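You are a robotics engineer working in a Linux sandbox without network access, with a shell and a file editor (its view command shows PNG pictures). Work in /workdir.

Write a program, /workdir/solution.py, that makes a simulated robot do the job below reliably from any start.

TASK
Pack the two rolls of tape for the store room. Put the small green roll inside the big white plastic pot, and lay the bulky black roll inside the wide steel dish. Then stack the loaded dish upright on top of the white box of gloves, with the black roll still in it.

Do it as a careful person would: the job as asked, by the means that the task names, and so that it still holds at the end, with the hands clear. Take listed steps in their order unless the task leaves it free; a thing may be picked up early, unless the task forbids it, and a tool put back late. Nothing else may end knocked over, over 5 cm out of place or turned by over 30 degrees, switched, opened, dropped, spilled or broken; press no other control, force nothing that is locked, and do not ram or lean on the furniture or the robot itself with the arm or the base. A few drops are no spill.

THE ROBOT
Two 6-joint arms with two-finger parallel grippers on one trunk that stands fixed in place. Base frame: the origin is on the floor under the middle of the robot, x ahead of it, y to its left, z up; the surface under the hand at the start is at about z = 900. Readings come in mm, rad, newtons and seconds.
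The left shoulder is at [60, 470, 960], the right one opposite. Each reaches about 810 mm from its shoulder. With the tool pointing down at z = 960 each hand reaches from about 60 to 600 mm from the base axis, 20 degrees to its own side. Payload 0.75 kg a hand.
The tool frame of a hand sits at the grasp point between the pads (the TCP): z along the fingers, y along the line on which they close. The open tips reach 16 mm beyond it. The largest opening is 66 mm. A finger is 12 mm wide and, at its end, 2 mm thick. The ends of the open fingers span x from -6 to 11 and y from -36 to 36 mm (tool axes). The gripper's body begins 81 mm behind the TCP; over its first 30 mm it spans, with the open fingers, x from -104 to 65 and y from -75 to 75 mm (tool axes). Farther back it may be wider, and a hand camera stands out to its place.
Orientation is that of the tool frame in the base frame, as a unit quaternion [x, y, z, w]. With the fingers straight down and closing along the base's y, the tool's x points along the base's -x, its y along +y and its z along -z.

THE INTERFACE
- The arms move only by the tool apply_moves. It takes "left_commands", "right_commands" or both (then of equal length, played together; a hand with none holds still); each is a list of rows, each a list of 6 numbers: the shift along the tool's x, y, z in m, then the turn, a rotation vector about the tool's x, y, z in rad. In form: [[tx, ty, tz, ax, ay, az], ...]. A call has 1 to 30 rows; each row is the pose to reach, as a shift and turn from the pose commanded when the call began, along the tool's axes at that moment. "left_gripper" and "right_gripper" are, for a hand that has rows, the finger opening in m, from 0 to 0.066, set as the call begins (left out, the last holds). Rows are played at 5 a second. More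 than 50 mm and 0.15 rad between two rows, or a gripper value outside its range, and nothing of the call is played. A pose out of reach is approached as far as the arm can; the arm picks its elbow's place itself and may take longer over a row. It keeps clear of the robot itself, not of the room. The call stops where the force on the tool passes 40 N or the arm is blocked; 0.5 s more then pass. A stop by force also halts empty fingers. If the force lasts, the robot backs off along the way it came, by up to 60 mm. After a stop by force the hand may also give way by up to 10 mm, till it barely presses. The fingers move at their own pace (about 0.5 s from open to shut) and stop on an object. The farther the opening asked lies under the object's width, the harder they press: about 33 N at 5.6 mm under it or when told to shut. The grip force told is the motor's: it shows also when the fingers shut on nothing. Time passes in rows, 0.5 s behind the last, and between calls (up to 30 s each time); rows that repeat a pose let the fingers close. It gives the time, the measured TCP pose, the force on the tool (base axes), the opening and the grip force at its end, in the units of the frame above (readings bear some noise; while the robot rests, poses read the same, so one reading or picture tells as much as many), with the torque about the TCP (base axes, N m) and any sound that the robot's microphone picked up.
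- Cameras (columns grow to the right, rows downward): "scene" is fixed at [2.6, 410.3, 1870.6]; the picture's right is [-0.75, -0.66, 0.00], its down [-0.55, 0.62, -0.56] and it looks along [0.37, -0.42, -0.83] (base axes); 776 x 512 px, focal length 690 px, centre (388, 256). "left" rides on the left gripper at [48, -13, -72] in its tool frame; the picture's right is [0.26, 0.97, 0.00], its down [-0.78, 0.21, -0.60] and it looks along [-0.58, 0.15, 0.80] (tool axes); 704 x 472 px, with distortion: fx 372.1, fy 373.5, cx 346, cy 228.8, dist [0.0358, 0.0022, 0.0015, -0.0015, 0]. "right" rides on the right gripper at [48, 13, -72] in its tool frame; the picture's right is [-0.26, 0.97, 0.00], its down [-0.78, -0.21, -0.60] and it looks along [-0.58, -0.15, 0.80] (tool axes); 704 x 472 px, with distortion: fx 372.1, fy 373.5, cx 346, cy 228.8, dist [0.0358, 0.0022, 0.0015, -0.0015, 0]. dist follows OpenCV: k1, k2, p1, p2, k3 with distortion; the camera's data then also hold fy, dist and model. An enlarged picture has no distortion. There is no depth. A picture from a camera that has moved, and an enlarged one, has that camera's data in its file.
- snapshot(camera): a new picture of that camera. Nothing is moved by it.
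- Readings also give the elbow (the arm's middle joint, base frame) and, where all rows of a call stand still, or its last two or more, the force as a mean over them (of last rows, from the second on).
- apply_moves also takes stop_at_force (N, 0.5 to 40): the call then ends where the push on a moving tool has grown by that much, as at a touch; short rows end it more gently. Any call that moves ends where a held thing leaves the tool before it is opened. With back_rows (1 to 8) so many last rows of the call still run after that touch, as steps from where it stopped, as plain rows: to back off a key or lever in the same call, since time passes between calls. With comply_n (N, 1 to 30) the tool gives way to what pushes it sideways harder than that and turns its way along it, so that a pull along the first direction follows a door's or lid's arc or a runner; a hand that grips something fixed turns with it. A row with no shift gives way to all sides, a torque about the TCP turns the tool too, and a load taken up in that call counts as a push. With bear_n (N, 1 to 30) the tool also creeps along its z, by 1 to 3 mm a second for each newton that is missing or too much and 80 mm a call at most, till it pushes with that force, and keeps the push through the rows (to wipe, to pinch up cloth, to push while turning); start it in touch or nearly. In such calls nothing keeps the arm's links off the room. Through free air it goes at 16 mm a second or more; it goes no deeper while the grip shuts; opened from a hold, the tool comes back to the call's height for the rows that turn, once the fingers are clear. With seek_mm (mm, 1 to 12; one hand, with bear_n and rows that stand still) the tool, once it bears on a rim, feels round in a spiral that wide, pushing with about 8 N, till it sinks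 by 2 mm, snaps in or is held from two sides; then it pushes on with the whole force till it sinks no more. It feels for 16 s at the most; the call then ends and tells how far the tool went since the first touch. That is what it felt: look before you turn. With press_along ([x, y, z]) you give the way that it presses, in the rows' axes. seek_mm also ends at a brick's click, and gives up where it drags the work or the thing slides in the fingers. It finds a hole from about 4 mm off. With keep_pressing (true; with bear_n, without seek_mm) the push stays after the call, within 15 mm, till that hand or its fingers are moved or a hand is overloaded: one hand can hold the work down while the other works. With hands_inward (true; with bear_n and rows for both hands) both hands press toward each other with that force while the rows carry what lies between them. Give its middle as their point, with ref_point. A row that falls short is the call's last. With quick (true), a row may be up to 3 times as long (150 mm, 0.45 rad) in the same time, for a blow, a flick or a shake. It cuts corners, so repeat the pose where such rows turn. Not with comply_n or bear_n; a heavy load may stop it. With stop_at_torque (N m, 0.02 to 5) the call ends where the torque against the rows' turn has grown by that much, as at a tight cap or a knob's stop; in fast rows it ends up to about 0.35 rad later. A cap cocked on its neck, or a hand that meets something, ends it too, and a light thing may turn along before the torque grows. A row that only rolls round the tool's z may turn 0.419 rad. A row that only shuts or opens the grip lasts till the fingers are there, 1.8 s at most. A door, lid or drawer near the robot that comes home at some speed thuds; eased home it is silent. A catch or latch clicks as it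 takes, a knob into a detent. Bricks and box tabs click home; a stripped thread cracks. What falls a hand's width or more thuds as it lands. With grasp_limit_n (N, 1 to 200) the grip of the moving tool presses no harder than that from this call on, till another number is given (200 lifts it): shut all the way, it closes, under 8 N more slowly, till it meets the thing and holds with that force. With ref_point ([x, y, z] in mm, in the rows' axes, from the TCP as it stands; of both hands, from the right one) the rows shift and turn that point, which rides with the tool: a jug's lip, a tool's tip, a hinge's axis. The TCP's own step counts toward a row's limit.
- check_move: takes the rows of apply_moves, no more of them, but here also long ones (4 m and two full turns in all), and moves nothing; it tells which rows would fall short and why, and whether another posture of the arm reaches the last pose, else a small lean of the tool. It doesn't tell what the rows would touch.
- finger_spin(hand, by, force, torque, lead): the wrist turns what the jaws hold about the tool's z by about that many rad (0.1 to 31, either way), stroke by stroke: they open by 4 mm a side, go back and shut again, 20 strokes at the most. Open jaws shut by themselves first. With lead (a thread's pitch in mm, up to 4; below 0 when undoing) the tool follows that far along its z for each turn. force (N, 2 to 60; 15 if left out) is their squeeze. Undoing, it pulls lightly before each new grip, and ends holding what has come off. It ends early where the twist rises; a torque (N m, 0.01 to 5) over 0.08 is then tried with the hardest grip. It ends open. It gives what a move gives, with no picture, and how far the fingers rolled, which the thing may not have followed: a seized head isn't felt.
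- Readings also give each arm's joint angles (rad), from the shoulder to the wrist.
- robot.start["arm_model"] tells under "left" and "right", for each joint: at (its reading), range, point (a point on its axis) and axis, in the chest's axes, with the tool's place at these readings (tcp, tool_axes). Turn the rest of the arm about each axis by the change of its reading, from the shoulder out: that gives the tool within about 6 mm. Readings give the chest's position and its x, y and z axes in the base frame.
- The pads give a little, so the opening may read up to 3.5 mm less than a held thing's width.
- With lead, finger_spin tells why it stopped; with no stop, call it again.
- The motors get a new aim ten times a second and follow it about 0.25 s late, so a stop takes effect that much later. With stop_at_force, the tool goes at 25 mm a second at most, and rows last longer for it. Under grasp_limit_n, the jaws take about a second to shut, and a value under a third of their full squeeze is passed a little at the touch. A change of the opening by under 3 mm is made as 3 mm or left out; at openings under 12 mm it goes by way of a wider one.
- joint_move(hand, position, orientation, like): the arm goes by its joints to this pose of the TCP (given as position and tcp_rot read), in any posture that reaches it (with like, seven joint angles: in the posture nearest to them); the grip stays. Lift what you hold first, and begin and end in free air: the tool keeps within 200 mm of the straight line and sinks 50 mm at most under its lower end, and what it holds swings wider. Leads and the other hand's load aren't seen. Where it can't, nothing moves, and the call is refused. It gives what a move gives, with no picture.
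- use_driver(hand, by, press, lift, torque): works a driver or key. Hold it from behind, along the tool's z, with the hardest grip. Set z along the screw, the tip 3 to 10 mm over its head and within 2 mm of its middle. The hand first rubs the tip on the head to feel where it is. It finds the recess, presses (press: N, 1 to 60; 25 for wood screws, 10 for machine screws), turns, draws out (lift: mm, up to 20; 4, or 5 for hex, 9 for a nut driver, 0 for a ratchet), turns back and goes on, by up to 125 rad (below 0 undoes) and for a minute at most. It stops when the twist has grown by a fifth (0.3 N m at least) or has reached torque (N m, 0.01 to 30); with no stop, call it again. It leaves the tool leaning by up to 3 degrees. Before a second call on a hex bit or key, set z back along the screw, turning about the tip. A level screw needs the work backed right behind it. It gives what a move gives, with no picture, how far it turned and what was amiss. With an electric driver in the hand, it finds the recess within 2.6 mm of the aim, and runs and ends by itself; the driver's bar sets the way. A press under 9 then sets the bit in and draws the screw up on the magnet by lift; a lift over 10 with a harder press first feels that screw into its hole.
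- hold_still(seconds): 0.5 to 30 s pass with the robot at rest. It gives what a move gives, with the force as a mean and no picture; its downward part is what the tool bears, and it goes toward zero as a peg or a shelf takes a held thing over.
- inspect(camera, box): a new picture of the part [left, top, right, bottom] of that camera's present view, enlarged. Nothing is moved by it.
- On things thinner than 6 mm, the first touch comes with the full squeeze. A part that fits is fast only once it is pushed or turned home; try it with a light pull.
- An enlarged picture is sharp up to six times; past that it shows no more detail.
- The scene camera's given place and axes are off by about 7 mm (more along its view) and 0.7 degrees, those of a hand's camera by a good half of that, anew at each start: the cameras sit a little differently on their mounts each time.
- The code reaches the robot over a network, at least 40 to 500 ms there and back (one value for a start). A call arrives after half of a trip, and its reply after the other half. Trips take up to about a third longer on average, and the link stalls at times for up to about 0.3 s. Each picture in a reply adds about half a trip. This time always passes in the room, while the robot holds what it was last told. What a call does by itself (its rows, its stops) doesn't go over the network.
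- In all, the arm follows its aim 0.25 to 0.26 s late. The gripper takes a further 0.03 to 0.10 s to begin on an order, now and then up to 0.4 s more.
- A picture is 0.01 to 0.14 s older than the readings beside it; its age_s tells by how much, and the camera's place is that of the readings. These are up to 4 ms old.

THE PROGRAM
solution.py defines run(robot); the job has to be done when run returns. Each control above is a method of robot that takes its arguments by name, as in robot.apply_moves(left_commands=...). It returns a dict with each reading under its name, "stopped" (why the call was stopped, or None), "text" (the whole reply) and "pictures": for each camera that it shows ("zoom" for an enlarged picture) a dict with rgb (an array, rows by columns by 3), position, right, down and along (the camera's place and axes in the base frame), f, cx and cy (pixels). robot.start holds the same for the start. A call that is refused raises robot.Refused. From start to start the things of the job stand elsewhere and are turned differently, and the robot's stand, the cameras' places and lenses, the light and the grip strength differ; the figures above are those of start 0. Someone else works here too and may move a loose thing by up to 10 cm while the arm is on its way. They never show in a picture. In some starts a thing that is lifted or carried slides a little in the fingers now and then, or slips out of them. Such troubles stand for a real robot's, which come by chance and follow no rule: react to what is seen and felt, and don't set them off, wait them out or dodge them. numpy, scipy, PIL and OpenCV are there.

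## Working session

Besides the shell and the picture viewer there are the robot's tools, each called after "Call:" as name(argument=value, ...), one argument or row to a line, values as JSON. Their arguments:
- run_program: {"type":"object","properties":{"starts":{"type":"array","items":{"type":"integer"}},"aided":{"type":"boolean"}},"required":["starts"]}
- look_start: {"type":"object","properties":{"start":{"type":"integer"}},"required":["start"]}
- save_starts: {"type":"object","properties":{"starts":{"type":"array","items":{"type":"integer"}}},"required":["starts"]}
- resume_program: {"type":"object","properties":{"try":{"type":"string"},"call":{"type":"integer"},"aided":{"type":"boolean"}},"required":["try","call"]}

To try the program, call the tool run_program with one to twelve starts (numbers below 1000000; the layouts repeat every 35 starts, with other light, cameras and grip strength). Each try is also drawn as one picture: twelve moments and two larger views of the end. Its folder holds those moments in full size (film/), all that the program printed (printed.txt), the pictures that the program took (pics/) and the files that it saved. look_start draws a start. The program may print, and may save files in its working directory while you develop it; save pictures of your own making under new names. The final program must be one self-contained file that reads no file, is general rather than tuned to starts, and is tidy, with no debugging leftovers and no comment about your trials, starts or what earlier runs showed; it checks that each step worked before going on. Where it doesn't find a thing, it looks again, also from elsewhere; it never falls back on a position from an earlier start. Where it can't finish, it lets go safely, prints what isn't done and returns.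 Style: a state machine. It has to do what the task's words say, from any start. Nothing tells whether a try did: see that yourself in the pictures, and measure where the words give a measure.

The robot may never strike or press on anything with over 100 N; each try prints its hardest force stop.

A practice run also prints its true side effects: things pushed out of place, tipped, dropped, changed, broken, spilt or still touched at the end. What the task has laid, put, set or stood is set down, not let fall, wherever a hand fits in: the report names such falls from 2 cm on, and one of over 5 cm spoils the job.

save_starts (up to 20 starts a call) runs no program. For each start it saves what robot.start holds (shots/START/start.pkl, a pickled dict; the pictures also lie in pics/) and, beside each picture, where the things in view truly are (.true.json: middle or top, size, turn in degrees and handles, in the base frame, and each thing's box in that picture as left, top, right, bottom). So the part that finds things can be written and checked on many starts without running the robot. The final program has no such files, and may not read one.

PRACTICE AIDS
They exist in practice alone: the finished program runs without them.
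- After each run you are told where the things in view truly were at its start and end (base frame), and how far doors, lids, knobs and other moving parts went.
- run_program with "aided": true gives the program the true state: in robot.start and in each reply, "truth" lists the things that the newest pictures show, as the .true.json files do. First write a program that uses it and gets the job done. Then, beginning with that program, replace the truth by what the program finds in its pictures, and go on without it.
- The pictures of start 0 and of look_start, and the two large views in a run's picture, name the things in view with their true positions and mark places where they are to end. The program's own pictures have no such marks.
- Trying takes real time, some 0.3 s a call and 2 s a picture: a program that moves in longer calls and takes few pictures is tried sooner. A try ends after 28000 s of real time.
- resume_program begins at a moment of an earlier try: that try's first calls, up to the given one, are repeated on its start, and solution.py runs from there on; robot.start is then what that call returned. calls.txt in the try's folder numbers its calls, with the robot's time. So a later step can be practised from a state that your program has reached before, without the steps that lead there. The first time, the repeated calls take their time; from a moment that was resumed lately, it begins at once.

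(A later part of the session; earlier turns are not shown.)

Call:
run_program(
  starts=[2],
  aided=true,
)

```text
start 2: the program ran to its end; ended at 135 s after 132 calls; force stops 0; side effects: none; picture: runs/008_start2/film.png
truly, at the start (base frame, mm): insulating tape middle [435.0, 306.0, 909.0], turned 162.0 degrees; waste water pot middle [289.0, 227.0, 965.0], turned 8.0 degrees; duct tape middle [315.0, -313.0, 924.0], turned -7.0 degrees; parts dish top [311.0, -38.0, 914.0], turned -32.0 degrees; steel parts dish middle [311.0, -38.0, 921.0], turned -32.0 degrees; box of nitrile gloves middle [540.0, 70.0, 933.0], turned -90.0 degrees; coarse filter middle [565.0, -455.0, 950.0], turned -99.0 degrees; beaker middle [550.0, 400.0, 947.0], turned -90.0 degrees; absolute filter middle [545.0, -360.0, 950.0], turned -86.0 degrees; salt pot middle [570.0, 510.0, 930.0], turned -90.0 degrees; weighing dish middle [530.0, 615.0, 912.0], turned -90.0 degrees; clogged filter middle [570.0, -270.0, 950.0], turned -77.0 degrees; memory card middle [530.0, -180.0, 902.0], turned -78.0 degrees; flask of salt water middle [690.0, 390.0, 972.0], turned -90.0 degrees
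truly, at the end (base frame, mm): insulating tape middle [291.0, 219.0, 913.0], turned 164.0 degrees; waste water pot middle [291.0, 232.0, 965.0], turned 9.0 degrees; duct tape middle [308.0, -37.0, 938.0], turned -8.0 degrees; parts dish top [308.0, -40.0, 914.0], turned -31.0 degrees; steel parts dish middle [308.0, -40.0, 921.0], turned -31.0 degrees; box of nitrile gloves middle [540.0, 70.0, 933.0], turned -90.0 degrees; memory card middle [530.0, -180.0, 902.0], turned -78.0 degrees; top drawer middle [477.0, -150.0, 777.0], slid to 0.0 (shut 0.0, open 475.0); beaker middle [550.0, 400.0, 947.0], turned -90.0 degrees; clogged filter middle [570.0, -270.0, 950.0], turned -77.0 degrees; salt pot middle [570.0, 510.0, 930.0], turned -90.0 degrees; weighing dish middle [530.0, 615.0, 912.0], turned -90.0 degrees; memory card middle [620.0, -165.0, 902.0], turned -107.0 degrees; absolute filter middle [545.0, -360.0, 950.0], turned -86.0 degrees; rubber stamp middle [630.0, -40.0, 939.0], turned -90.0 degrees; second drawer middle [477.0, -150.0, 634.0], slid to 0.0 (shut 0.0, open 475.0)
truly, parts that move: generator switch turns from -12 (shut) to 12 (open) degrees: -12 at the start, -12 to -12 on the way, -12 at the end; cleaner spray trigger turns from 0 (shut) to 20 (open) degrees: -0 at the start, -0 to -0 on the way, -0 at the end; generator head turns from 0 (shut) to 100 (open) degrees: -0 at the start, -0 to -0 on the way, -0 at the end; fan speed dial turns from -120 (shut) to 120 (open) degrees: -120 at the start, -120 to -120 on the way, -120 at the end; top drawer slides from 0 (shut) to 475 (open) mm: 0 at the start, 0 to 0 on the way, 0 at the end; second drawer slides from 0 (shut) to 475 (open) mm: 0 at the start, 0 to 0 on the way, 0 at the end
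k', ([310.0, -34.0, 938.0], 0, [914.0, 962.0]))]
up t 100.2 [272.4 -99.3 939.2] F [-2.8, -3.8, -7.5] T [0.51, -0.4, 0.04] gap 2.4 32.2 [('dish', ([310.0, -39.0, 922.0], 1, [899.0, 944.0])), ('black', ([310.0, -35.0, 939.0], 1, [913.0, 964.0]))]
up t 101.7 [ 271.6 -100.9  944.5] F [-1.0, -3.2, -9.5] T [0.26, -0.27, 0.08] gap 2.4 32.8 [('dish', ([309.0, -41.0, 923.0], 3, [898.0, 949.0])), ('black', ([309.0, -37.0, 940.0], 3, [912.0, 969.0]))]
up t 103.3 [ 270.6 -102.2  950. ] F [-1.3, -1.7, -14.0] T [0.03, -0.12, 0.05] gap 2.4 33.1 [('dish', ([307.0, -43.0, 925.0], 6, [897.0, 954.0])), ('black', ([308.0, -38.0, 942.0], 6, [910.0, 974.0]))]
up t 107.1 [ 272.   -99.6 1000.9] F [1.5, 0.6, -14.9] T [-0.01, -0.08, 0.0] gap 2.4 32.7 [('dish', ([308.0, -40.0, 975.0], 8, [944.0, 1005.0])), ('black', ([308.0, -35.0, 991.0], 8, [958.0, 1025.0]))]
wait t 118.1 [ 271.8  -98.3 1005.4] F [3.5, 6.2, -9.5] T [-0.12, 0.06, -0.02] gap 2.4 33.6 [('dish', ([308.0, -39.0, 979.0], 8, [949.0, 1010.0])), ('black', ([308.0, -33.0, 996.0], 8, [962.0, 1030.0]))]
down t 122.6 [ 270.8 -100.1  953.6] F [1.2, 1.4, 1.5] T [-0.7, 0.55, 0.02] gap 2.4 33.0 [('dish', ([308.0, -41.0, 930.0], 6, [901.0, 958.0])), ('black', ([308.0, -36.0, 946.0], 6, [915.0, 978.0]))]
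down t 123.8 [271.3 -99.6 948.8] F [1.2, 1.2, 3.1] T [-0.73, 0.54, -0.04] gap 2.4 32.4 [('dish', ([308.0, -40.0, 925.0], 6, [897.0, 953.0]))]
down t 124.9 [271.1 -99.8 946.4] F [0.7, 0.6, 4.6] T [-0.68, 0.54, -0.04] gap 2.4 33.1 [('dish', ([308.0, -40.0, 924.0], 4, [898.0, 951.0]))]
down t 125.9 [271.5 -99.5 943.8] F [-0.2, 0.7, 4.7] T [-0.53, 0.38, 0.01] gap 2.4 32.7 [('dish', ([309.0, -39.0, 923.0], 3, [898.0, 948.0]))]
down t 127.0 [271.4 -99.3 941.5] F [0.2, 0.3, 5.2] T [-0.36, 0.32, -0.02] gap 2.4 32.8 [('dish', ([309.0, -39.0, 922.0], 2, [899.0, 945.0]))]
down t 128.1 [271.1 -99.5 938.8] F [-0.2, -0.6, 8.0] T [-0.28, 0.2, -0.07] gap 2.4 33.0 [('dish', ([309.0, -39.0, 921.0], 0, [900.0, 943.0]))]
down t 129.2 [271.7 -98.6 938. ] F [-1.8, -2.6, 13.2] T [-0.31, 0.13, -0.09] gap 2.4 32.7 [('dish', ([309.0, -38.0, 921.0], 0, [900.0, 942.0]))]
open t 131.9 [271.7 -98.7 938. ] F [-0.4, -1.5, 0.5] T [0.14, 0.02, -0.04] gap 14.3 0.0 [('dish', ([310.0, -38.0, 921.0], 0, [900.0, 942.0])), ('black', ([309.0, -35.0, 938.0], 0, [914.0, 962.0]))]
end t 134.9 [ 259.  -120.2  994.5] F [0.9, 0.0, -8.6] T [0.41, -0.15, 0.0] gap 14.3 0.1 [('dish', ([308.0, -40.0, 921.0], 0, [900.0, 942.0])), ('black', ([308.0, -37.0, 938.0], 0, [914.0, 962.0]))]
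```

```bash
cd /workdir; d=$(ls -d runs/* | tail -1); head -c 3500 $d/printed.txt | cut -c1-260
```

```text
  look [441.7 297.4 902.5] [-2.5  1.4 56.9] q0.97 seen1.00
  look [435.  301.5 900.6] [-0.1 -0.  57. ] q0.99 seen0.92
  want [447.7 322.3 924.6]
at t 8.8 [448.1 322.1 924.7] F [2.2, -1.3, 5.8] T [0.22, 0.28, -0.07] gap 31.8 0.1 []
shut t 10.9 [448.3 322.2 924.2] F [5.8, -2.9, 10.5] T [0.15, 0.43, -0.01] gap 13.6 32.8 [('green', ([437.0, 306.0, 910.0], 0, [900.0, 919.0]))]
up t 14.0 [ 448.   321.8 1069.9] F [-2.8, 1.3, -8.4] T [-0.17, -0.28, -0.04] gap 13.6 32.7 [('green', ([437.0, 306.0, 1055.0], 2, [1045.0, 1066.0]))]
in 120 t 26.2 [ 298.1  232.4 1024.6] F [1.7, -0.5, 5.4] T [0.21, 0.28, -0.03] gap 13.3 33.1 []
in 85 t 29.0 [298.6 232.  985.7] F [0.9, -1.0, 5.3] T [0.25, 0.27, -0.03] gap 13.3 32.7 []
in 70 t 30.5 [298.6 231.6 971.8] F [1.0, -0.2, 6.2] T [0.28, 0.25, -0.04] gap 13.3 32.7 []
in 62 t 31.9 [298.2 231.3 961.7] F [0.5, -1.9, 5.1] T [0.24, 0.29, -0.03] gap 13.3 33.1 []
in 58 t 32.9 [297.2 231.  958.5] F [1.2, -1.7, 5.2] T [0.33, 0.16, -0.03] gap 13.3 33.0 []
in 54 t 34.0 [298.6 229.1 957.5] F [1.7, -3.5, 12.9] T [-0.29, 0.55, -0.19] gap 13.3 33.0 []
in 50 t 35.2 [299.4 228.9 957.4] F [5.4, -3.7, 24.4] T [-0.69, 1.07, -0.21] gap 13.3 33.0 []
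deep t 35.2 [299.4 228.9 957.4] F [5.4, -3.7, 24.4] T [-0.69, 1.07, -0.21] gap 13.3 33.0 [('green', ([291.0, 217.0, 943.0], 2, [932.0, 953.0])), ('pot', ([290.0, 227.0, 965.0], 0, [900.0, 1031.0]))]
open t 38.2 [298.9 228.4 958. ] F [-4.0, 3.6, -2.4] T [-0.24, -0.2, 0.04] gap 24.5 0.1 [('green', ([292.0, 216.0, 913.0], 0, [904.0, 923.0])), ('pot', ([292.0, 229.0, 965.0], 0, [900.0, 1030.0]))]
done t 44.8 [ 300.6  469.9 1164.8] F [0.5, -1.9, -8.7] T [0.09, -0.35, 0.08] gap 66.1 0.0 [('green', ([291.0, 219.0, 913.0], 0, [904.0, 923.0])), ('pot', ([291.0, 232.0, 965.0], 0, [900.0, 1030.0]))]
  look [ 312.9 -322.7  899.4] [ 0.7  1.8 57. ] q0.91 seen0.97
  look [ 316.8 -316.5  900.4] [-0.1  0.1 57. ] q0.61 seen0.70
  want [ 289.8 -355.8  939.5]
at t 58.7 [ 289.5 -356.2  939. ] F [-1.8, -0.8, 4.1] T [-0.03, 0.05, -0.03] gap 44.1 0.1 []
shut t 60.8 [ 289.2 -356.1  938.5] F [-5.3, -3.5, 1.3] T [0.13, -0.3, -0.05] gap 18.9 29.6 [('black', ([315.0, -314.0, 924.0], 0, [900.0, 948.0]))]
up t 63.5 [ 287.4 -357.6  997.7] F [0.7, 0.5, -11.8] T [0.0, -0.35, -0.01] gap 18.9 29.4 [('black', ([313.0, -316.0, 982.0], 1, [956.0, 1008.0]))]
over t 69.6 [ 283.1  -76.7 1004.6] F [-10.0, -16.6, -9.0] T [0.19, -0.25, -0.01] gap 18.9 29.9 [('black', ([307.0, -34.0, 990.0], 1, [965.0, 1015.0]))]
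lay 40 t 72.0 [286.  -75.6 982.5] F [1.4, 2.7, 4.7] T [-0.56, 0.21, 0.01] gap 18.9 29.7 []
lay 25 t 73.8 [286.4 -75.2 964.6] F [2.8, 2.0, 4.5] T [-0.54, 0.19, 0.04] gap 18.9 29.4 []
lay 18 t 75.0 [285.7 -76.2 956.5] F [2.4, 3.3, 4.8] T [-0.54, 0.19, 0.07] gap 18.9 29.5 [('black', ([309.0, -34.0, 943.0], 1, [917.0, 968.0]))]
lay 14 t 76.0 [286.1 -76.7 953.4] F [2.8, 3.0, 6.1] T [-0.43, 0.35, -0.02] gap 18.9 29.1 [('black', ([310.0, -35.0, 939.0], 1, [914.0, 964.0]))]
lay 10 t 77.4 [286.3 -76.7 951.7] F [6.2, 7.9, 15.6] T [-0.71, 0.44, -0.16] gap 18.9 29.6 [('black', ([310.0, -35.0, 938.0], 0, [914.0, 963.0]))]
lay 6 t 78.7 [286.2 -76.8 951.6] F [4.7, 3.8, 21.3] T [-0.87, 0.47, -0.08] gap 18.9 29.3 [('black', ([310.0, -34.0, 939.0], 1, [913.0, 964.0]))]
open t 81.6 [286.2 -76.6 951.9] F [-4.1, -5.9, -2.8] T [0.29, -0.14, -0.02] gap 29.7 0.0 [('black', ([310.0, -34.0, 938.0], 0, [914.0, 962.0])), ('dish', ([311.0, -38.0, 921.0], 0, [900.0, 942.0]))]
  look [314.9 -39.6 897.9] [ 0.4 -0.4 57. ] q0.52 seen0.97
  look [315.4 -39.2 9
```

```bash
cd /workdir; ls; wc -l src/* dev/*.py; cat src/a_head.py src/b_vision.py
```

```text
dev
pics
runs
shots
solution.py
src
start0
view
   44 src/a_head.py
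  466 src/b_vision.py
  165 src/c_arm.py
   32 dev/base.py
   28 dev/e1.py
   29 dev/e2.py
   40 dev/e3.py
   27 dev/e4.py
   74 dev/e5.py
   22 dev/g1.py
   16 dev/g2.py
   59 dev/g3.py
   34 dev/g4.py
   21 dev/lib.py
   14 dev/mont.py
   11 dev/t1.py
   22 dev/t2.py
   30 dev/t3.py
   18 dev/tab.py
 1152 total
"""Pack two rolls of tape: green into the pot, black into the dish, the dish onto the glove box.

Units are mm and degrees in the base frame.  Things are found by fitting their known shapes to
edges in the pictures: coarsely with the scene camera, finely with the camera of the working hand.
"""
from dataclasses import dataclass, replace
from functools import cached_property

import cv2
import numpy as np
from scipy.optimize import least_squares
from scipy.spatial.transform import Rotation as Rot

UP = np.array([0.0, 0.0, 1.0])
BENCH_Z = 900.0


def unit(v):
    return v / np.linalg.norm(v, axis=-1, keepdims=True)


def heading(degrees):
    a = np.radians(degrees)
    return np.stack([np.cos(a), np.sin(a), np.zeros_like(a)], axis=-1)


def bearing(v):
    return float(np.degrees(np.arctan2(v[1], v[0])))


def apart(a, b):
    """Horizontal distance."""
    return np.linalg.norm(np.asarray(a)[..., :2] - np.asarray(b)[..., :2], axis=-1)


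def angle_between(a, b):
    return float(np.degrees(np.arccos(np.clip(unit(a) @ unit(b), -1, 1))))


def turn_onto(a, b):
    """The shortest rotation that takes direction a to direction b."""
    axis = np.cross(unit(a), unit(b))
    return Rot.from_rotvec(axis / (np.linalg.norm(axis) + 1e-12) * np.radians(angle_between(a, b)))


# ---------------------------------------------------------------------------------- pictures

class View:
    """One picture with its camera model and the colour channels derived from it."""

    def __init__(self, picture, white=None):
        self.rgb = np.asarray(picture["rgb"], np.float32)
        self.origin = np.array(picture["position"], float)
        self.axes = np.array([picture["right"], picture["down"], picture["along"]], float)
        self.focal = np.array([picture["f"], picture.get("fy", picture["f"])])
        self.centre = np.array([picture["cx"], picture["cy"]])
        self.dist = np.array(picture.get("dist", np.zeros(5)), float)
        self.usable = np.ones(self.rgb.shape[:2], np.float32)
        self.white = self._bench_colour() if white is None else white
        self._tensors = {}

    def _bench_colour(self):
        pixels = self.rgb[::4, ::4].reshape(-1, 3)
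        grey = pixels.mean(axis=1)
        low, high = np.percentile(grey, [62, 92])
        return np.median(pixels[(grey >= low) & (grey <= high)], axis=0) + 1.0

    @cached_property
    def channels(self):
        """Brightness and colour relative to the bench, for edges."""
        return self._mix(cv2.GaussianBlur(self.rgb, (0, 0), 0.6) / self.white.astype(np.float32))

    @cached_property
    def tones(self):
        """The same as logarithms, for the colour of surfaces in light or shade."""
        smooth = cv2.GaussianBlur(self.rgb, (0, 0), 0.7) / self.white.astype(np.float32)
        return self._mix(np.log((smooth + 0.12) / 1.12))

    @staticmethod
    def _mix(image):
        r, g, b = cv2.split(image)
        return {"light": (r + g + b) / 3, "green": g - (r + b) / 2, "warm": r - b}

    def project(self, points):
        return self.to_pixels((np.asarray(points) - self.origin) @ self.axes.T)

    def to_pixels(self, local):
        depth = np.maximum(local[..., 2], 1.0)
        x, y = local[..., 0] / depth, local[..., 1] / depth
        if self.dist.any():
            k1, k2, p1, p2, k3 = self.dist
            r = np.minimum(x * x + y * y, 4.0)
            gain = 1 + r * (k1 + r * (k2 + r * k3))
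            x, y = (x * gain + 2 * p1 * x * y + p2 * (r + 2 * x * x),
                    y * gain + 2 * p2 * x * y + p1 * (r + 2 * y * y))
        return np.stack([x, y], axis=-1) * self.focal + self.centre

    def scale_at(self, point):
        """Pixels for each mm."""
        return self.focal[0] / max((point - self.origin) @ self.axes[2], 20.0)

    def sample(self, image, pixels, outside=None):
        flat = np.clip(pixels, -1e4, 1e4).reshape(-1, 2).astype(np.float32)
        count = len(flat)
        flat = np.resize(flat, (-(-count // 512), 512, 2))
        border = cv2.BORDER_REPLICATE if outside is None else cv2.BORDER_CONSTANT
        values = cv2.remap(image, flat, None, cv2.INTER_LINEAR, borderMode=border, borderValue=outside or 0)
        return values.reshape(-1)[:count].reshape(pixels.shape[:-1])

    def sees(self, pixels):
        return self.sample(self.usable, pixels, outside=0) > 0.99

    def hide(self, local_points, margin):
        """Mark the convex hull of points in the camera's frame as unusable."""
        local_points = local_points[local_points[:, 2] > 4]
        if len(local_points) > 2:
            pixels = np.clip(self.to_pixels(local_points), -5000, 5000)
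            hull = cv2.convexHull(pixels.round().astype(np.int32))
            cv2.fillConvexPoly(self.usable, hull, 0.0)
            cv2.polylines(self.usable, [hull], True, 0.0, 2 * margin + 1)

    def edge_directions(self, blur):
        """Two images that hold the doubled direction of the local edge, near 1 long on a clear edge."""
        blur = round(blur, 1)
        if blur not in self._tensors:
            xx = yy = xy = 0
            for image in self.tones.values():
                image = cv2.GaussianBlur(image, (0, 0), 0.3 + 0.3 * blur)
                gx = cv2.Sobel(image, cv2.CV_32F, 1, 0, scale=0.125)
                gy = cv2.Sobel(image, cv2.CV_32F, 0, 1, scale=0.125)
                xx, yy, xy = xx + gx * gx, yy + gy * gy, xy + gx * gy
            xx, yy, xy = (cv2.GaussianBlur(m * self.usable, (0, 0), blur) for m in (xx, yy, xy))
            total = xx + yy + (0.012 / np.sqrt(blur)) ** 2
            self._tensors[blur] = ((xx - yy) / total, 2 * xy / total)
        return self._tensors[blur]

    def find_edges(self, pixels, normals, channel, sign, reach):
        """Offsets along the normals to the clearest edge nearby, and its contrast."""
        steps = np.arange(-reach - 1, reach + 1.01, 0.5)
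        line = pixels[:, None] + steps[:, None] * normals[:, None]
        along = np.stack([-normals[:, 1], normals[:, 0]], axis=-1)[:, None]
        values = sum(self.sample(self.channels[channel], line + k * along) for k in (-1, 0, 1)) / 3
        rise = values[:, 4:] - values[:, :-4]
        rise = np.abs(rise) if sign == 0 else rise * sign
        free = self.sees(line)
        rise = np.where(free[:, 4:] & free[:, :-4], rise, 0.0)
        steps = steps[2:-2]
        peak = np.zeros_like(rise, bool)
        peak[:, 1:-1] = (rise[:, 1:-1] >= rise[:, :-2]) & (rise[:, 1:-1] > rise[:, 2:])
        merit = np.where(peak, np.sqrt(np.maximum(rise, 0)), 0) * np.exp(-0.7 * (steps / reach) ** 2)
        best = np.clip(merit.argmax(axis=1), 1, len(steps) - 2)
        rows = np.arange(len(pixels))
        before, top, after = (rise[rows, best + k] for k in (-1, 0, 1))
        shift = np.clip(0.25 * (after - before) / np.maximum(2 * top - before - after, 1e-6), -0.25, 0.25)
        return steps[best] + shift, np.where(merit.max(axis=1) > 0, top, 0.0)


# ------------------------------------------------------------------------------------ shapes

@dataclass(frozen=True)
class Edge:
    """Points on one visible edge of a thing, and the way a channel changes along their normals."""
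    points: np.ndarray
    tangents: np.ndarray
    normals: np.ndarray
    channel: str
    sign: int


@dataclass(frozen=True)
class Patch:
    """Points on a surface, where a channel has to lie between two bounds."""
    points: np.ndarray
    channel: str
    low: float
    high: float


@dataclass(frozen=True)
class Place:
    """Where a thing is: the middle of its underside, its upward axis and its turn about that."""
    foot: np.ndarray
    up: np.ndarray
    turn: float = 0.0
    quality: float = 0.0
    seen: float = 1.0

    @property
    def rotation(self):
        return turn_onto(UP, self.up) * Rot.from_euler("z", self.turn, degrees=True)

    @property
    def tilt(self):
        return angle_between(self.up, UP)

    def at(self, height):
        return self.foot + height * self.up


SPOKES = heading(np.arange(0.0, 360.0, 5.0))


def circle(radius, height, channel, sign, keep=slice(None)):
    spokes = SPOKES[keep]
    return Edge(radius * spokes + height * UP, np.cross(UP, spokes), spokes, channel, sign)


def segment(a, b, normal, channel, sign, count):
    a, b = np.array(a, float), np.array(b, float)
    points = a + np.linspace(0.08, 0.92, count)[:, None] * (b - a)
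    return Edge(points, np.tile(unit(b - a), (count, 1)), np.tile(normal, (count, 1)), channel, sign)


def ring(radius, height):
    return radius * SPOKES[::3] + height * UP


def flanks(eye, low, high, channel, sign, count):
    """The two straight outlines of a cone between the (radius, height) pairs low and high."""
    slope = (high[0] - low[0]) / (high[1] - low[1])
    cosine = (low[0] + slope * (eye[2] - low[1])) / max(np.hypot(eye[0], eye[1]), 1e-6)
    if abs(cosine) > 0.9:
        return []
    spokes = heading(bearing(eye) + np.degrees(np.arccos(cosine)) * np.array([-1, 1]))
    return [segment(low[0] * s + low[1] * UP, high[0] * s + high[1] * UP, s, channel, sign, count) for s in spokes]


def through_opening(eye, radius, height, opening, top):
    """Which points of a circle inside a vessel can be seen through its opening."""
    points = radius * SPOKES + height * UP
    crossing = points + (eye - points) * (top - height) / max(eye[2] - height, 1.0)
    return np.hypot(crossing[:, 0], crossing[:, 1]) < opening


class Roll:
    turns = [0.0]

    def __init__(self, radius, core, bore, height, core_edge, outline, face):
        self.radius, self.core, self.bore, self.height = radius, core, bore, height
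        self.core_edge, self.outline, self.face = core_edge, outline, face
        self.wall = radius - bore
        self.wall_radius = (radius + bore) / 2

    def edges(self, eye):
        facing = SPOKES @ eye - self.radius
        return [circle(self.core, self.height, *self.core_edge),
                circle(self.bore, self.height, "light", 0),
                circle(self.radius, self.height, *self.outline, facing < 0),
                circle(self.radius, 0, *self.outline, facing > 0),
                *flanks(eye, (self.radius, 0), (self.radius, self.height), *self.outline, 5)]

    def patches(self, eye):
        inner_wall = SPOKES[SPOKES @ eye < 0.4 * np.hypot(eye[0], eye[1])][::2]
        core = (self.bore + 0.6) * inner_wall + self.height * UP
        return [Patch(ring((self.core + self.radius) / 2, self.height), *self.face),
                Patch(core, "warm", 0.10, 9)]


class Pot:
    radius, height, floor, foot_radius = 62.0, 130.0, 5.0, 54.0
    turns = [0.0]

    def edges(self, eye):
        slope = (self.radius - self.foot_radius) / self.height
        facing = SPOKES @ eye - self.foot_radius - slope * eye[2]
        return [circle(self.radius - 2, self.height, "light", 1),
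                circle(self.radius, self.height, "light", 0),
                circle(self.foot_radius, 2, "light", -1, facing > 0),
                *flanks(eye, (self.foot_radius, 0), (self.radius - 1, self.height), "light", 0, 10)]

    def patches(self, eye):
        points = np.vstack([ring(54, self.height), ring(35, self.height)])
        return [Patch(points, "light", -0.75, 9), Patch(points, "warm", -0.10, 0.10)]


class Dish:
    radius, height, floor, floor_radius, foot_radius = 74.6, 42.0, 14.0, 62.9, 62.0
    turns = [0.0]

    def edges(self, eye):
        inside = through_opening(eye, self.floor_radius, self.floor, self.radius - 6, self.height)
        return [circle(self.radius, self.height - 1, "light", 0),
                circle(self.floor_radius, self.floor, "light", 0, inside)]

    def patches(self, eye):
        points = ring(68, self.height)
        return [Patch(points, "light", -9, -0.08), Patch(points, "warm", -0.15, 0.22)]


class Box:
    length, width, height = 214.0, 121.0, 66.0
    radius = 123.0
    turns = np.arange(0.0, 360.0, 5.0)

    def _row(self, y, half=100.0):
        return np.stack([np.linspace(-half, half, 20), np.full(20, y), np.full(20, self.height)], axis=-1)

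    def edges(self, eye):
        x, y, z = self.length / 2, self.width / 2, self.height
        across, along = np.array([0.0, 1, 0]), np.array([1.0, 0, 0])
        long_lines = [(y - 3.5, "light", -1), (-35.5, "light", 1), (-37.0, "light", -1), (-y, "warm", -1)]
        return ([segment((-x, at, z), (x, at, z), across, channel, sign, 24) for at, channel, sign in long_lines]
                + [segment((s * x, -y, z), (s * x, y, z), s * along, "light", 0, 14) for s in (-1, 1)]
                + [segment((s * x, -y, z), (s * x, -37, z), s * along, "warm", 1, 5) for s in (-1, 1)])

    def patches(self, eye):
        ends = np.array([(s * 97, y, self.height) for s in (-1, 1) for y in range(-25, 50, 10)], float)
        return [Patch(self._row(-55.0), "warm", -9, -0.10),
                Patch(np.vstack([self._row(-27.0), self._row(22.0), ends]), "light", -0.22, 9),
                Patch(self._row(-5.0, 82.0), "light", -9, -0.12)]


GREEN = Roll(31.0, 20.5, 17.3, 19.0, ("green", 1), ("green", -1), ("green", 0.16, 9))
BLACK = Roll(57.5, 41.0, 38.0, 48.0, ("warm", -1), ("light", 1), ("light", -9, -0.55))
POT, DISH, BOX = Pot(), Dish(), Box()


# ----------------------------------------------------------------------------------- fitting

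def in_picture(view, place, points, tangents, normals):
    """Pixels of edge points and their unit normals in the picture."""
    rotation = place.rotation
    world = rotation.apply(points) + place.foot
    pixels = view.project(world)
    along = unit(view.project(world + 0.5 * rotation.apply(tangents)) - pixels + 1e-9)
    across = np.stack([along[:, 1], -along[:, 0]], axis=-1)
    outward = view.project(world + 0.5 * rotation.apply(normals)) - pixels
    return pixels, across * np.where((across * outward).sum(axis=1) < 0, -1, 1)[:, None]


def visible_edges(view, shape, place):
    eye = place.rotation.inv().apply(view.origin - place.foot)
    return [edge for edge in shape.edges(eye) if len(edge.points)]


def colour_match(view, shape, place, shifts):
    """For each shift of the thing, how well the colours of its surfaces agree, from 0 to 1."""
    eye = place.rotation.inv().apply(view.origin - place.foot)
    match = np.ones(len(shifts))
    for patch in shape.patches(eye):
        pixels = view.project(place.rotation.apply(patch.points) + place.foot + shifts[:, None])
        values = view.sample(view.tones[patch.channel], pixels)
        agree = np.clip(np.minimum(values - patch.low, patch.high - values) / 0.08 + 0.5, 0, 1)
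        seen = view.sees(pixels)
        match *= np.minimum(((agree * seen).sum(axis=1) + 0.5) / (seen.sum(axis=1) + 1) / 0.8, 1)
    return match


def search(view, shape, near, span, step, turns=None):
    """Try a grid of level shifts round a place; gives (score, place) for the best of each turn."""
    line = np.arange(-span, span + step / 2, step)
    shifts = np.stack([*np.meshgrid(line, line), np.zeros((len(line), len(line)))], axis=-1).reshape(-1, 3)
    cosines, sines = view.edge_directions(float(np.clip(0.55 * step * view.scale_at(near.foot), 1.0, 5.0)))
    results = []
    for turn in [near.turn] if turns is None else turns:
        place = replace(near, turn=turn)
        colour = colour_match(view, shape, place, shifts)
        likely = colour > max(0.4 * colour.max(), 0.15)
        if not likely.any():
            continue
        edges = visible_edges(view, shape, place)
        points, tangents, normals = (np.vstack([getattr(e, part)[::2] for e in edges])
                                     for part in ("points", "tangents", "normals"))
        _, n = in_picture(view, place, points, tangents, normals)
        pixels = view.project(place.rotation.apply(points) + place.foot + shifts[likely, None])
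        agree = (view.sample(cosines, pixels) * (n[:, 0] ** 2 - n[:, 1] ** 2)
                 + view.sample(sines, pixels) * 2 * n[:, 0] * n[:, 1])
        seen = view.sees(pixels)
        score = (agree * seen).sum(axis=1) / (0.7 * seen.sum(axis=1) + 0.3 * len(points)) * colour[likely]
        results.append((score.max(), replace(place, foot=place.foot + shifts[likely][score.argmax()])))
    return results


def refine(view, shape, start, height_play, tilt_play, reach=5.0):
    """Fit the thing's edges to the picture; height and tilt are held near the start by their play."""
    pivot = start.at(shape.height)
    base = start.rotation

    def place_of(x):
        rotation = Rot.from_rotvec([x[3], x[4], 0], degrees=True) * base
        up = rotation.apply(UP)
        return Place(pivot + x[:3] - shape.height * up, up, start.turn + x[5])

    plays = np.array([100, 100, height_play, tilt_play, tilt_play, 30 if shape is BOX else 1e-2])
    scale = view.scale_at(pivot)
    slack = max(0.35 * scale, 0.7)
    x = np.zeros(6)
    for share in (1.0, 0.7, 0.45, 0.3, 0.2):
        place = place_of(x)
        points, targets, normals, weights, seen = [], [], [], [], []
        for edge in visible_edges(view, shape, place):
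            pixels, n = in_picture(view, place, edge.points, edge.tangents, edge.normals)
            offset, contrast = view.find_edges(pixels, n, edge.channel, edge.sign, max(share * reach * scale, 2.0))
            points.append(edge.points)
            targets.append(pixels + offset[:, None] * n)
            normals.append(n)
            seen.append(view.sees(pixels))
            weights.append(np.clip(contrast / 0.02 - 0.3, 0, 1) * seen[-1])
        points, targets, normals, weights, seen = map(np.concatenate, (points, targets, normals, weights, seen))

        def misses(x):
            trial = place_of(x)
            return ((view.project(trial.rotation.apply(points) + trial.foot) - targets) * normals).sum(axis=1)

        for _ in range(4):
            miss = misses(x)
            slopes = np.stack([(misses(x + 0.01 * e) - miss) / 0.01 for e in np.eye(6)], axis=-1)
            trust = weights / (1 + (miss / (slack * (1 + 3 * share ** 2))) ** 2) / (3 * slack) ** 2
            x = x - np.linalg.solve(slopes.T @ (slopes * trust[:, None]) + np.diag(plays ** -2.0),
                                    slopes.T @ (trust * miss) + x / plays ** 2)
    place = place_of(x)
    fitting = (weights * (np.abs(misses(x)) < 1.5 * slack)).sum() / max(seen.sum(), 30)
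    return replace(place, quality=fitting * colour_match(view, shape, place, np.zeros((1, 3)))[0], seen=seen.mean())


def locate(view, shape, near, span, height_play=6.0, tilt_play=3.0, turns=None):
    """The best fit of a thing within a span of where it is expected, or None."""
    step = float(np.clip(span / 14, 2.0, 4.0))
    found = sorted(search(view, shape, near, span, step, turns), key=lambda result: -result[0])
    fits = [refine(view, shape, place, height_play, tilt_play) for _, place in found[:2]]
    return max(fits, key=lambda place: place.quality, default=None)


def survey(view, shape, height=BENCH_Z):
    """Candidates for a thing anywhere on the reachable part of the bench, the best first."""
    found = []
    for x in (280, 420, 560, 700):
        for y in range(-560, 561, 140):
            near = Place(np.array([x, y, height], float), UP)
            found += search(view, shape, near, 72, 6.0 if shape is BOX else 3.0, shape.turns)
    best = []
    for _, place in sorted(found, key=lambda result: -result[0]):
        if len(best) < 3 and all(apart(place.foot, other.foot) > 25 for other in best):
            best.append(place)
    return best


# ---------------------------------------------------------------------- the hand in its camera

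def finger_point(side, gap, x, y, z):
    """A point of one finger in the tool frame; y counts outward from the inner face of its tip."""
    return np.array([x, side * (gap / 2 + y), z])


def finger_outline(gap):
    """Points and directions on the straight outlines of both fingers, and the side each belongs to."""
    ridges = [((8.2, 2.8, 16), (13.6, 13.5, -10), 12), ((-0.5, 0, 16), (7.3, 0, 16), 6),
              ((-14.5, 3.5, -21), (-1.4, 0, 16), 12)]
    points, directions, sides = [], [], []
    for side in (-1, 1):
        for a, b, count in ridges:
            edge = segment(finger_point(side, gap, *a), finger_point(side, gap, *b), UP, "light", 1, count)
            points.append(edge.points)
            directions.append(edge.tangents)
            sides += [side] * count
    return np.vstack(points), np.vstack(directions), np.array(sides)


def finger_solids(gap):
    """Convex pieces that cover the fingers."""
    levels = [(16, -1.4, 8.2, 0, 2.8), (-30, -17.8, 17.8, 4.3, 23), (-38, -21, 23, 5, 27),
              (-47, -24, 28.5, 6, 28), (-56, -26, 26, 6.5, 28)]
    return [np.array([finger_point(side, gap, x, y, z) for z, x0, x1, y0, y1 in levels[k:k + 2]
                      for x in np.linspace(x0, x1, 4) for y in (y0, y1)])
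            for side in (-1, 1) for k in range(len(levels) - 1)]


class HandCamera:
    """A hand's camera, whose place on its mount is measured from the fingers that it sees."""

    def __init__(self, side):
        self.nominal = np.array([48.3, -12.9 * side, -72.0])
        self.axes = np.array([[0.256 * side, 0.9667, 0], [-0.7755, 0.2054 * side, -0.597],
                              [-0.5772, 0.1527 * side, 0.8023]])
        self.origin = self.nominal
        self.quality = 0.0

    def calibrate(self, view, gap):
        points, directions, sides = finger_outline(gap)
        origin = self.origin

        def pixels_of(origin, points=points):
            return view.to_pixels((points - origin) @ self.axes.T)

        for reach in (45, 25, 12, 5, 3):
            pixels = pixels_of(origin)
            along = unit(pixels_of(origin, points + directions) - pixels)
            normals = sides[:, None] * np.stack([along[:, 1], -along[:, 0]], axis=-1)
            offset, contrast = view.find_edges(pixels, normals, "light", 1, reach)
            targets, clear = pixels + offset[:, None] * normals, contrast > 0.1

            def misses(origin):
                return np.r_[((pixels_of(origin) - targets) * normals).sum(axis=1) * clear, (origin - self.nominal) / 6]

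            origin = least_squares(misses, origin, loss="cauchy", f_scale=max(reach / 6, 1)).x
        good = clear & (np.abs(misses(origin)[:-3]) < 1.2)
        quality = min(good[sides == side].mean() for side in (-1, 1))
        if quality > self.quality:
            self.origin, self.quality = origin, quality

    def view(self, picture, position, rotation, gap):
        view = View(picture)
        if self.quality < 0.9 and gap > 28:
            self.calibrate(view, gap)
        view.origin = position + rotation.apply(self.origin)
        view.axes = rotation.apply(self.axes)
        for solid in finger_solids(gap):
            view.hide((solid - self.origin) @ self.axes.T, 5 if self.quality > 0.6 else 30)
        return view
```

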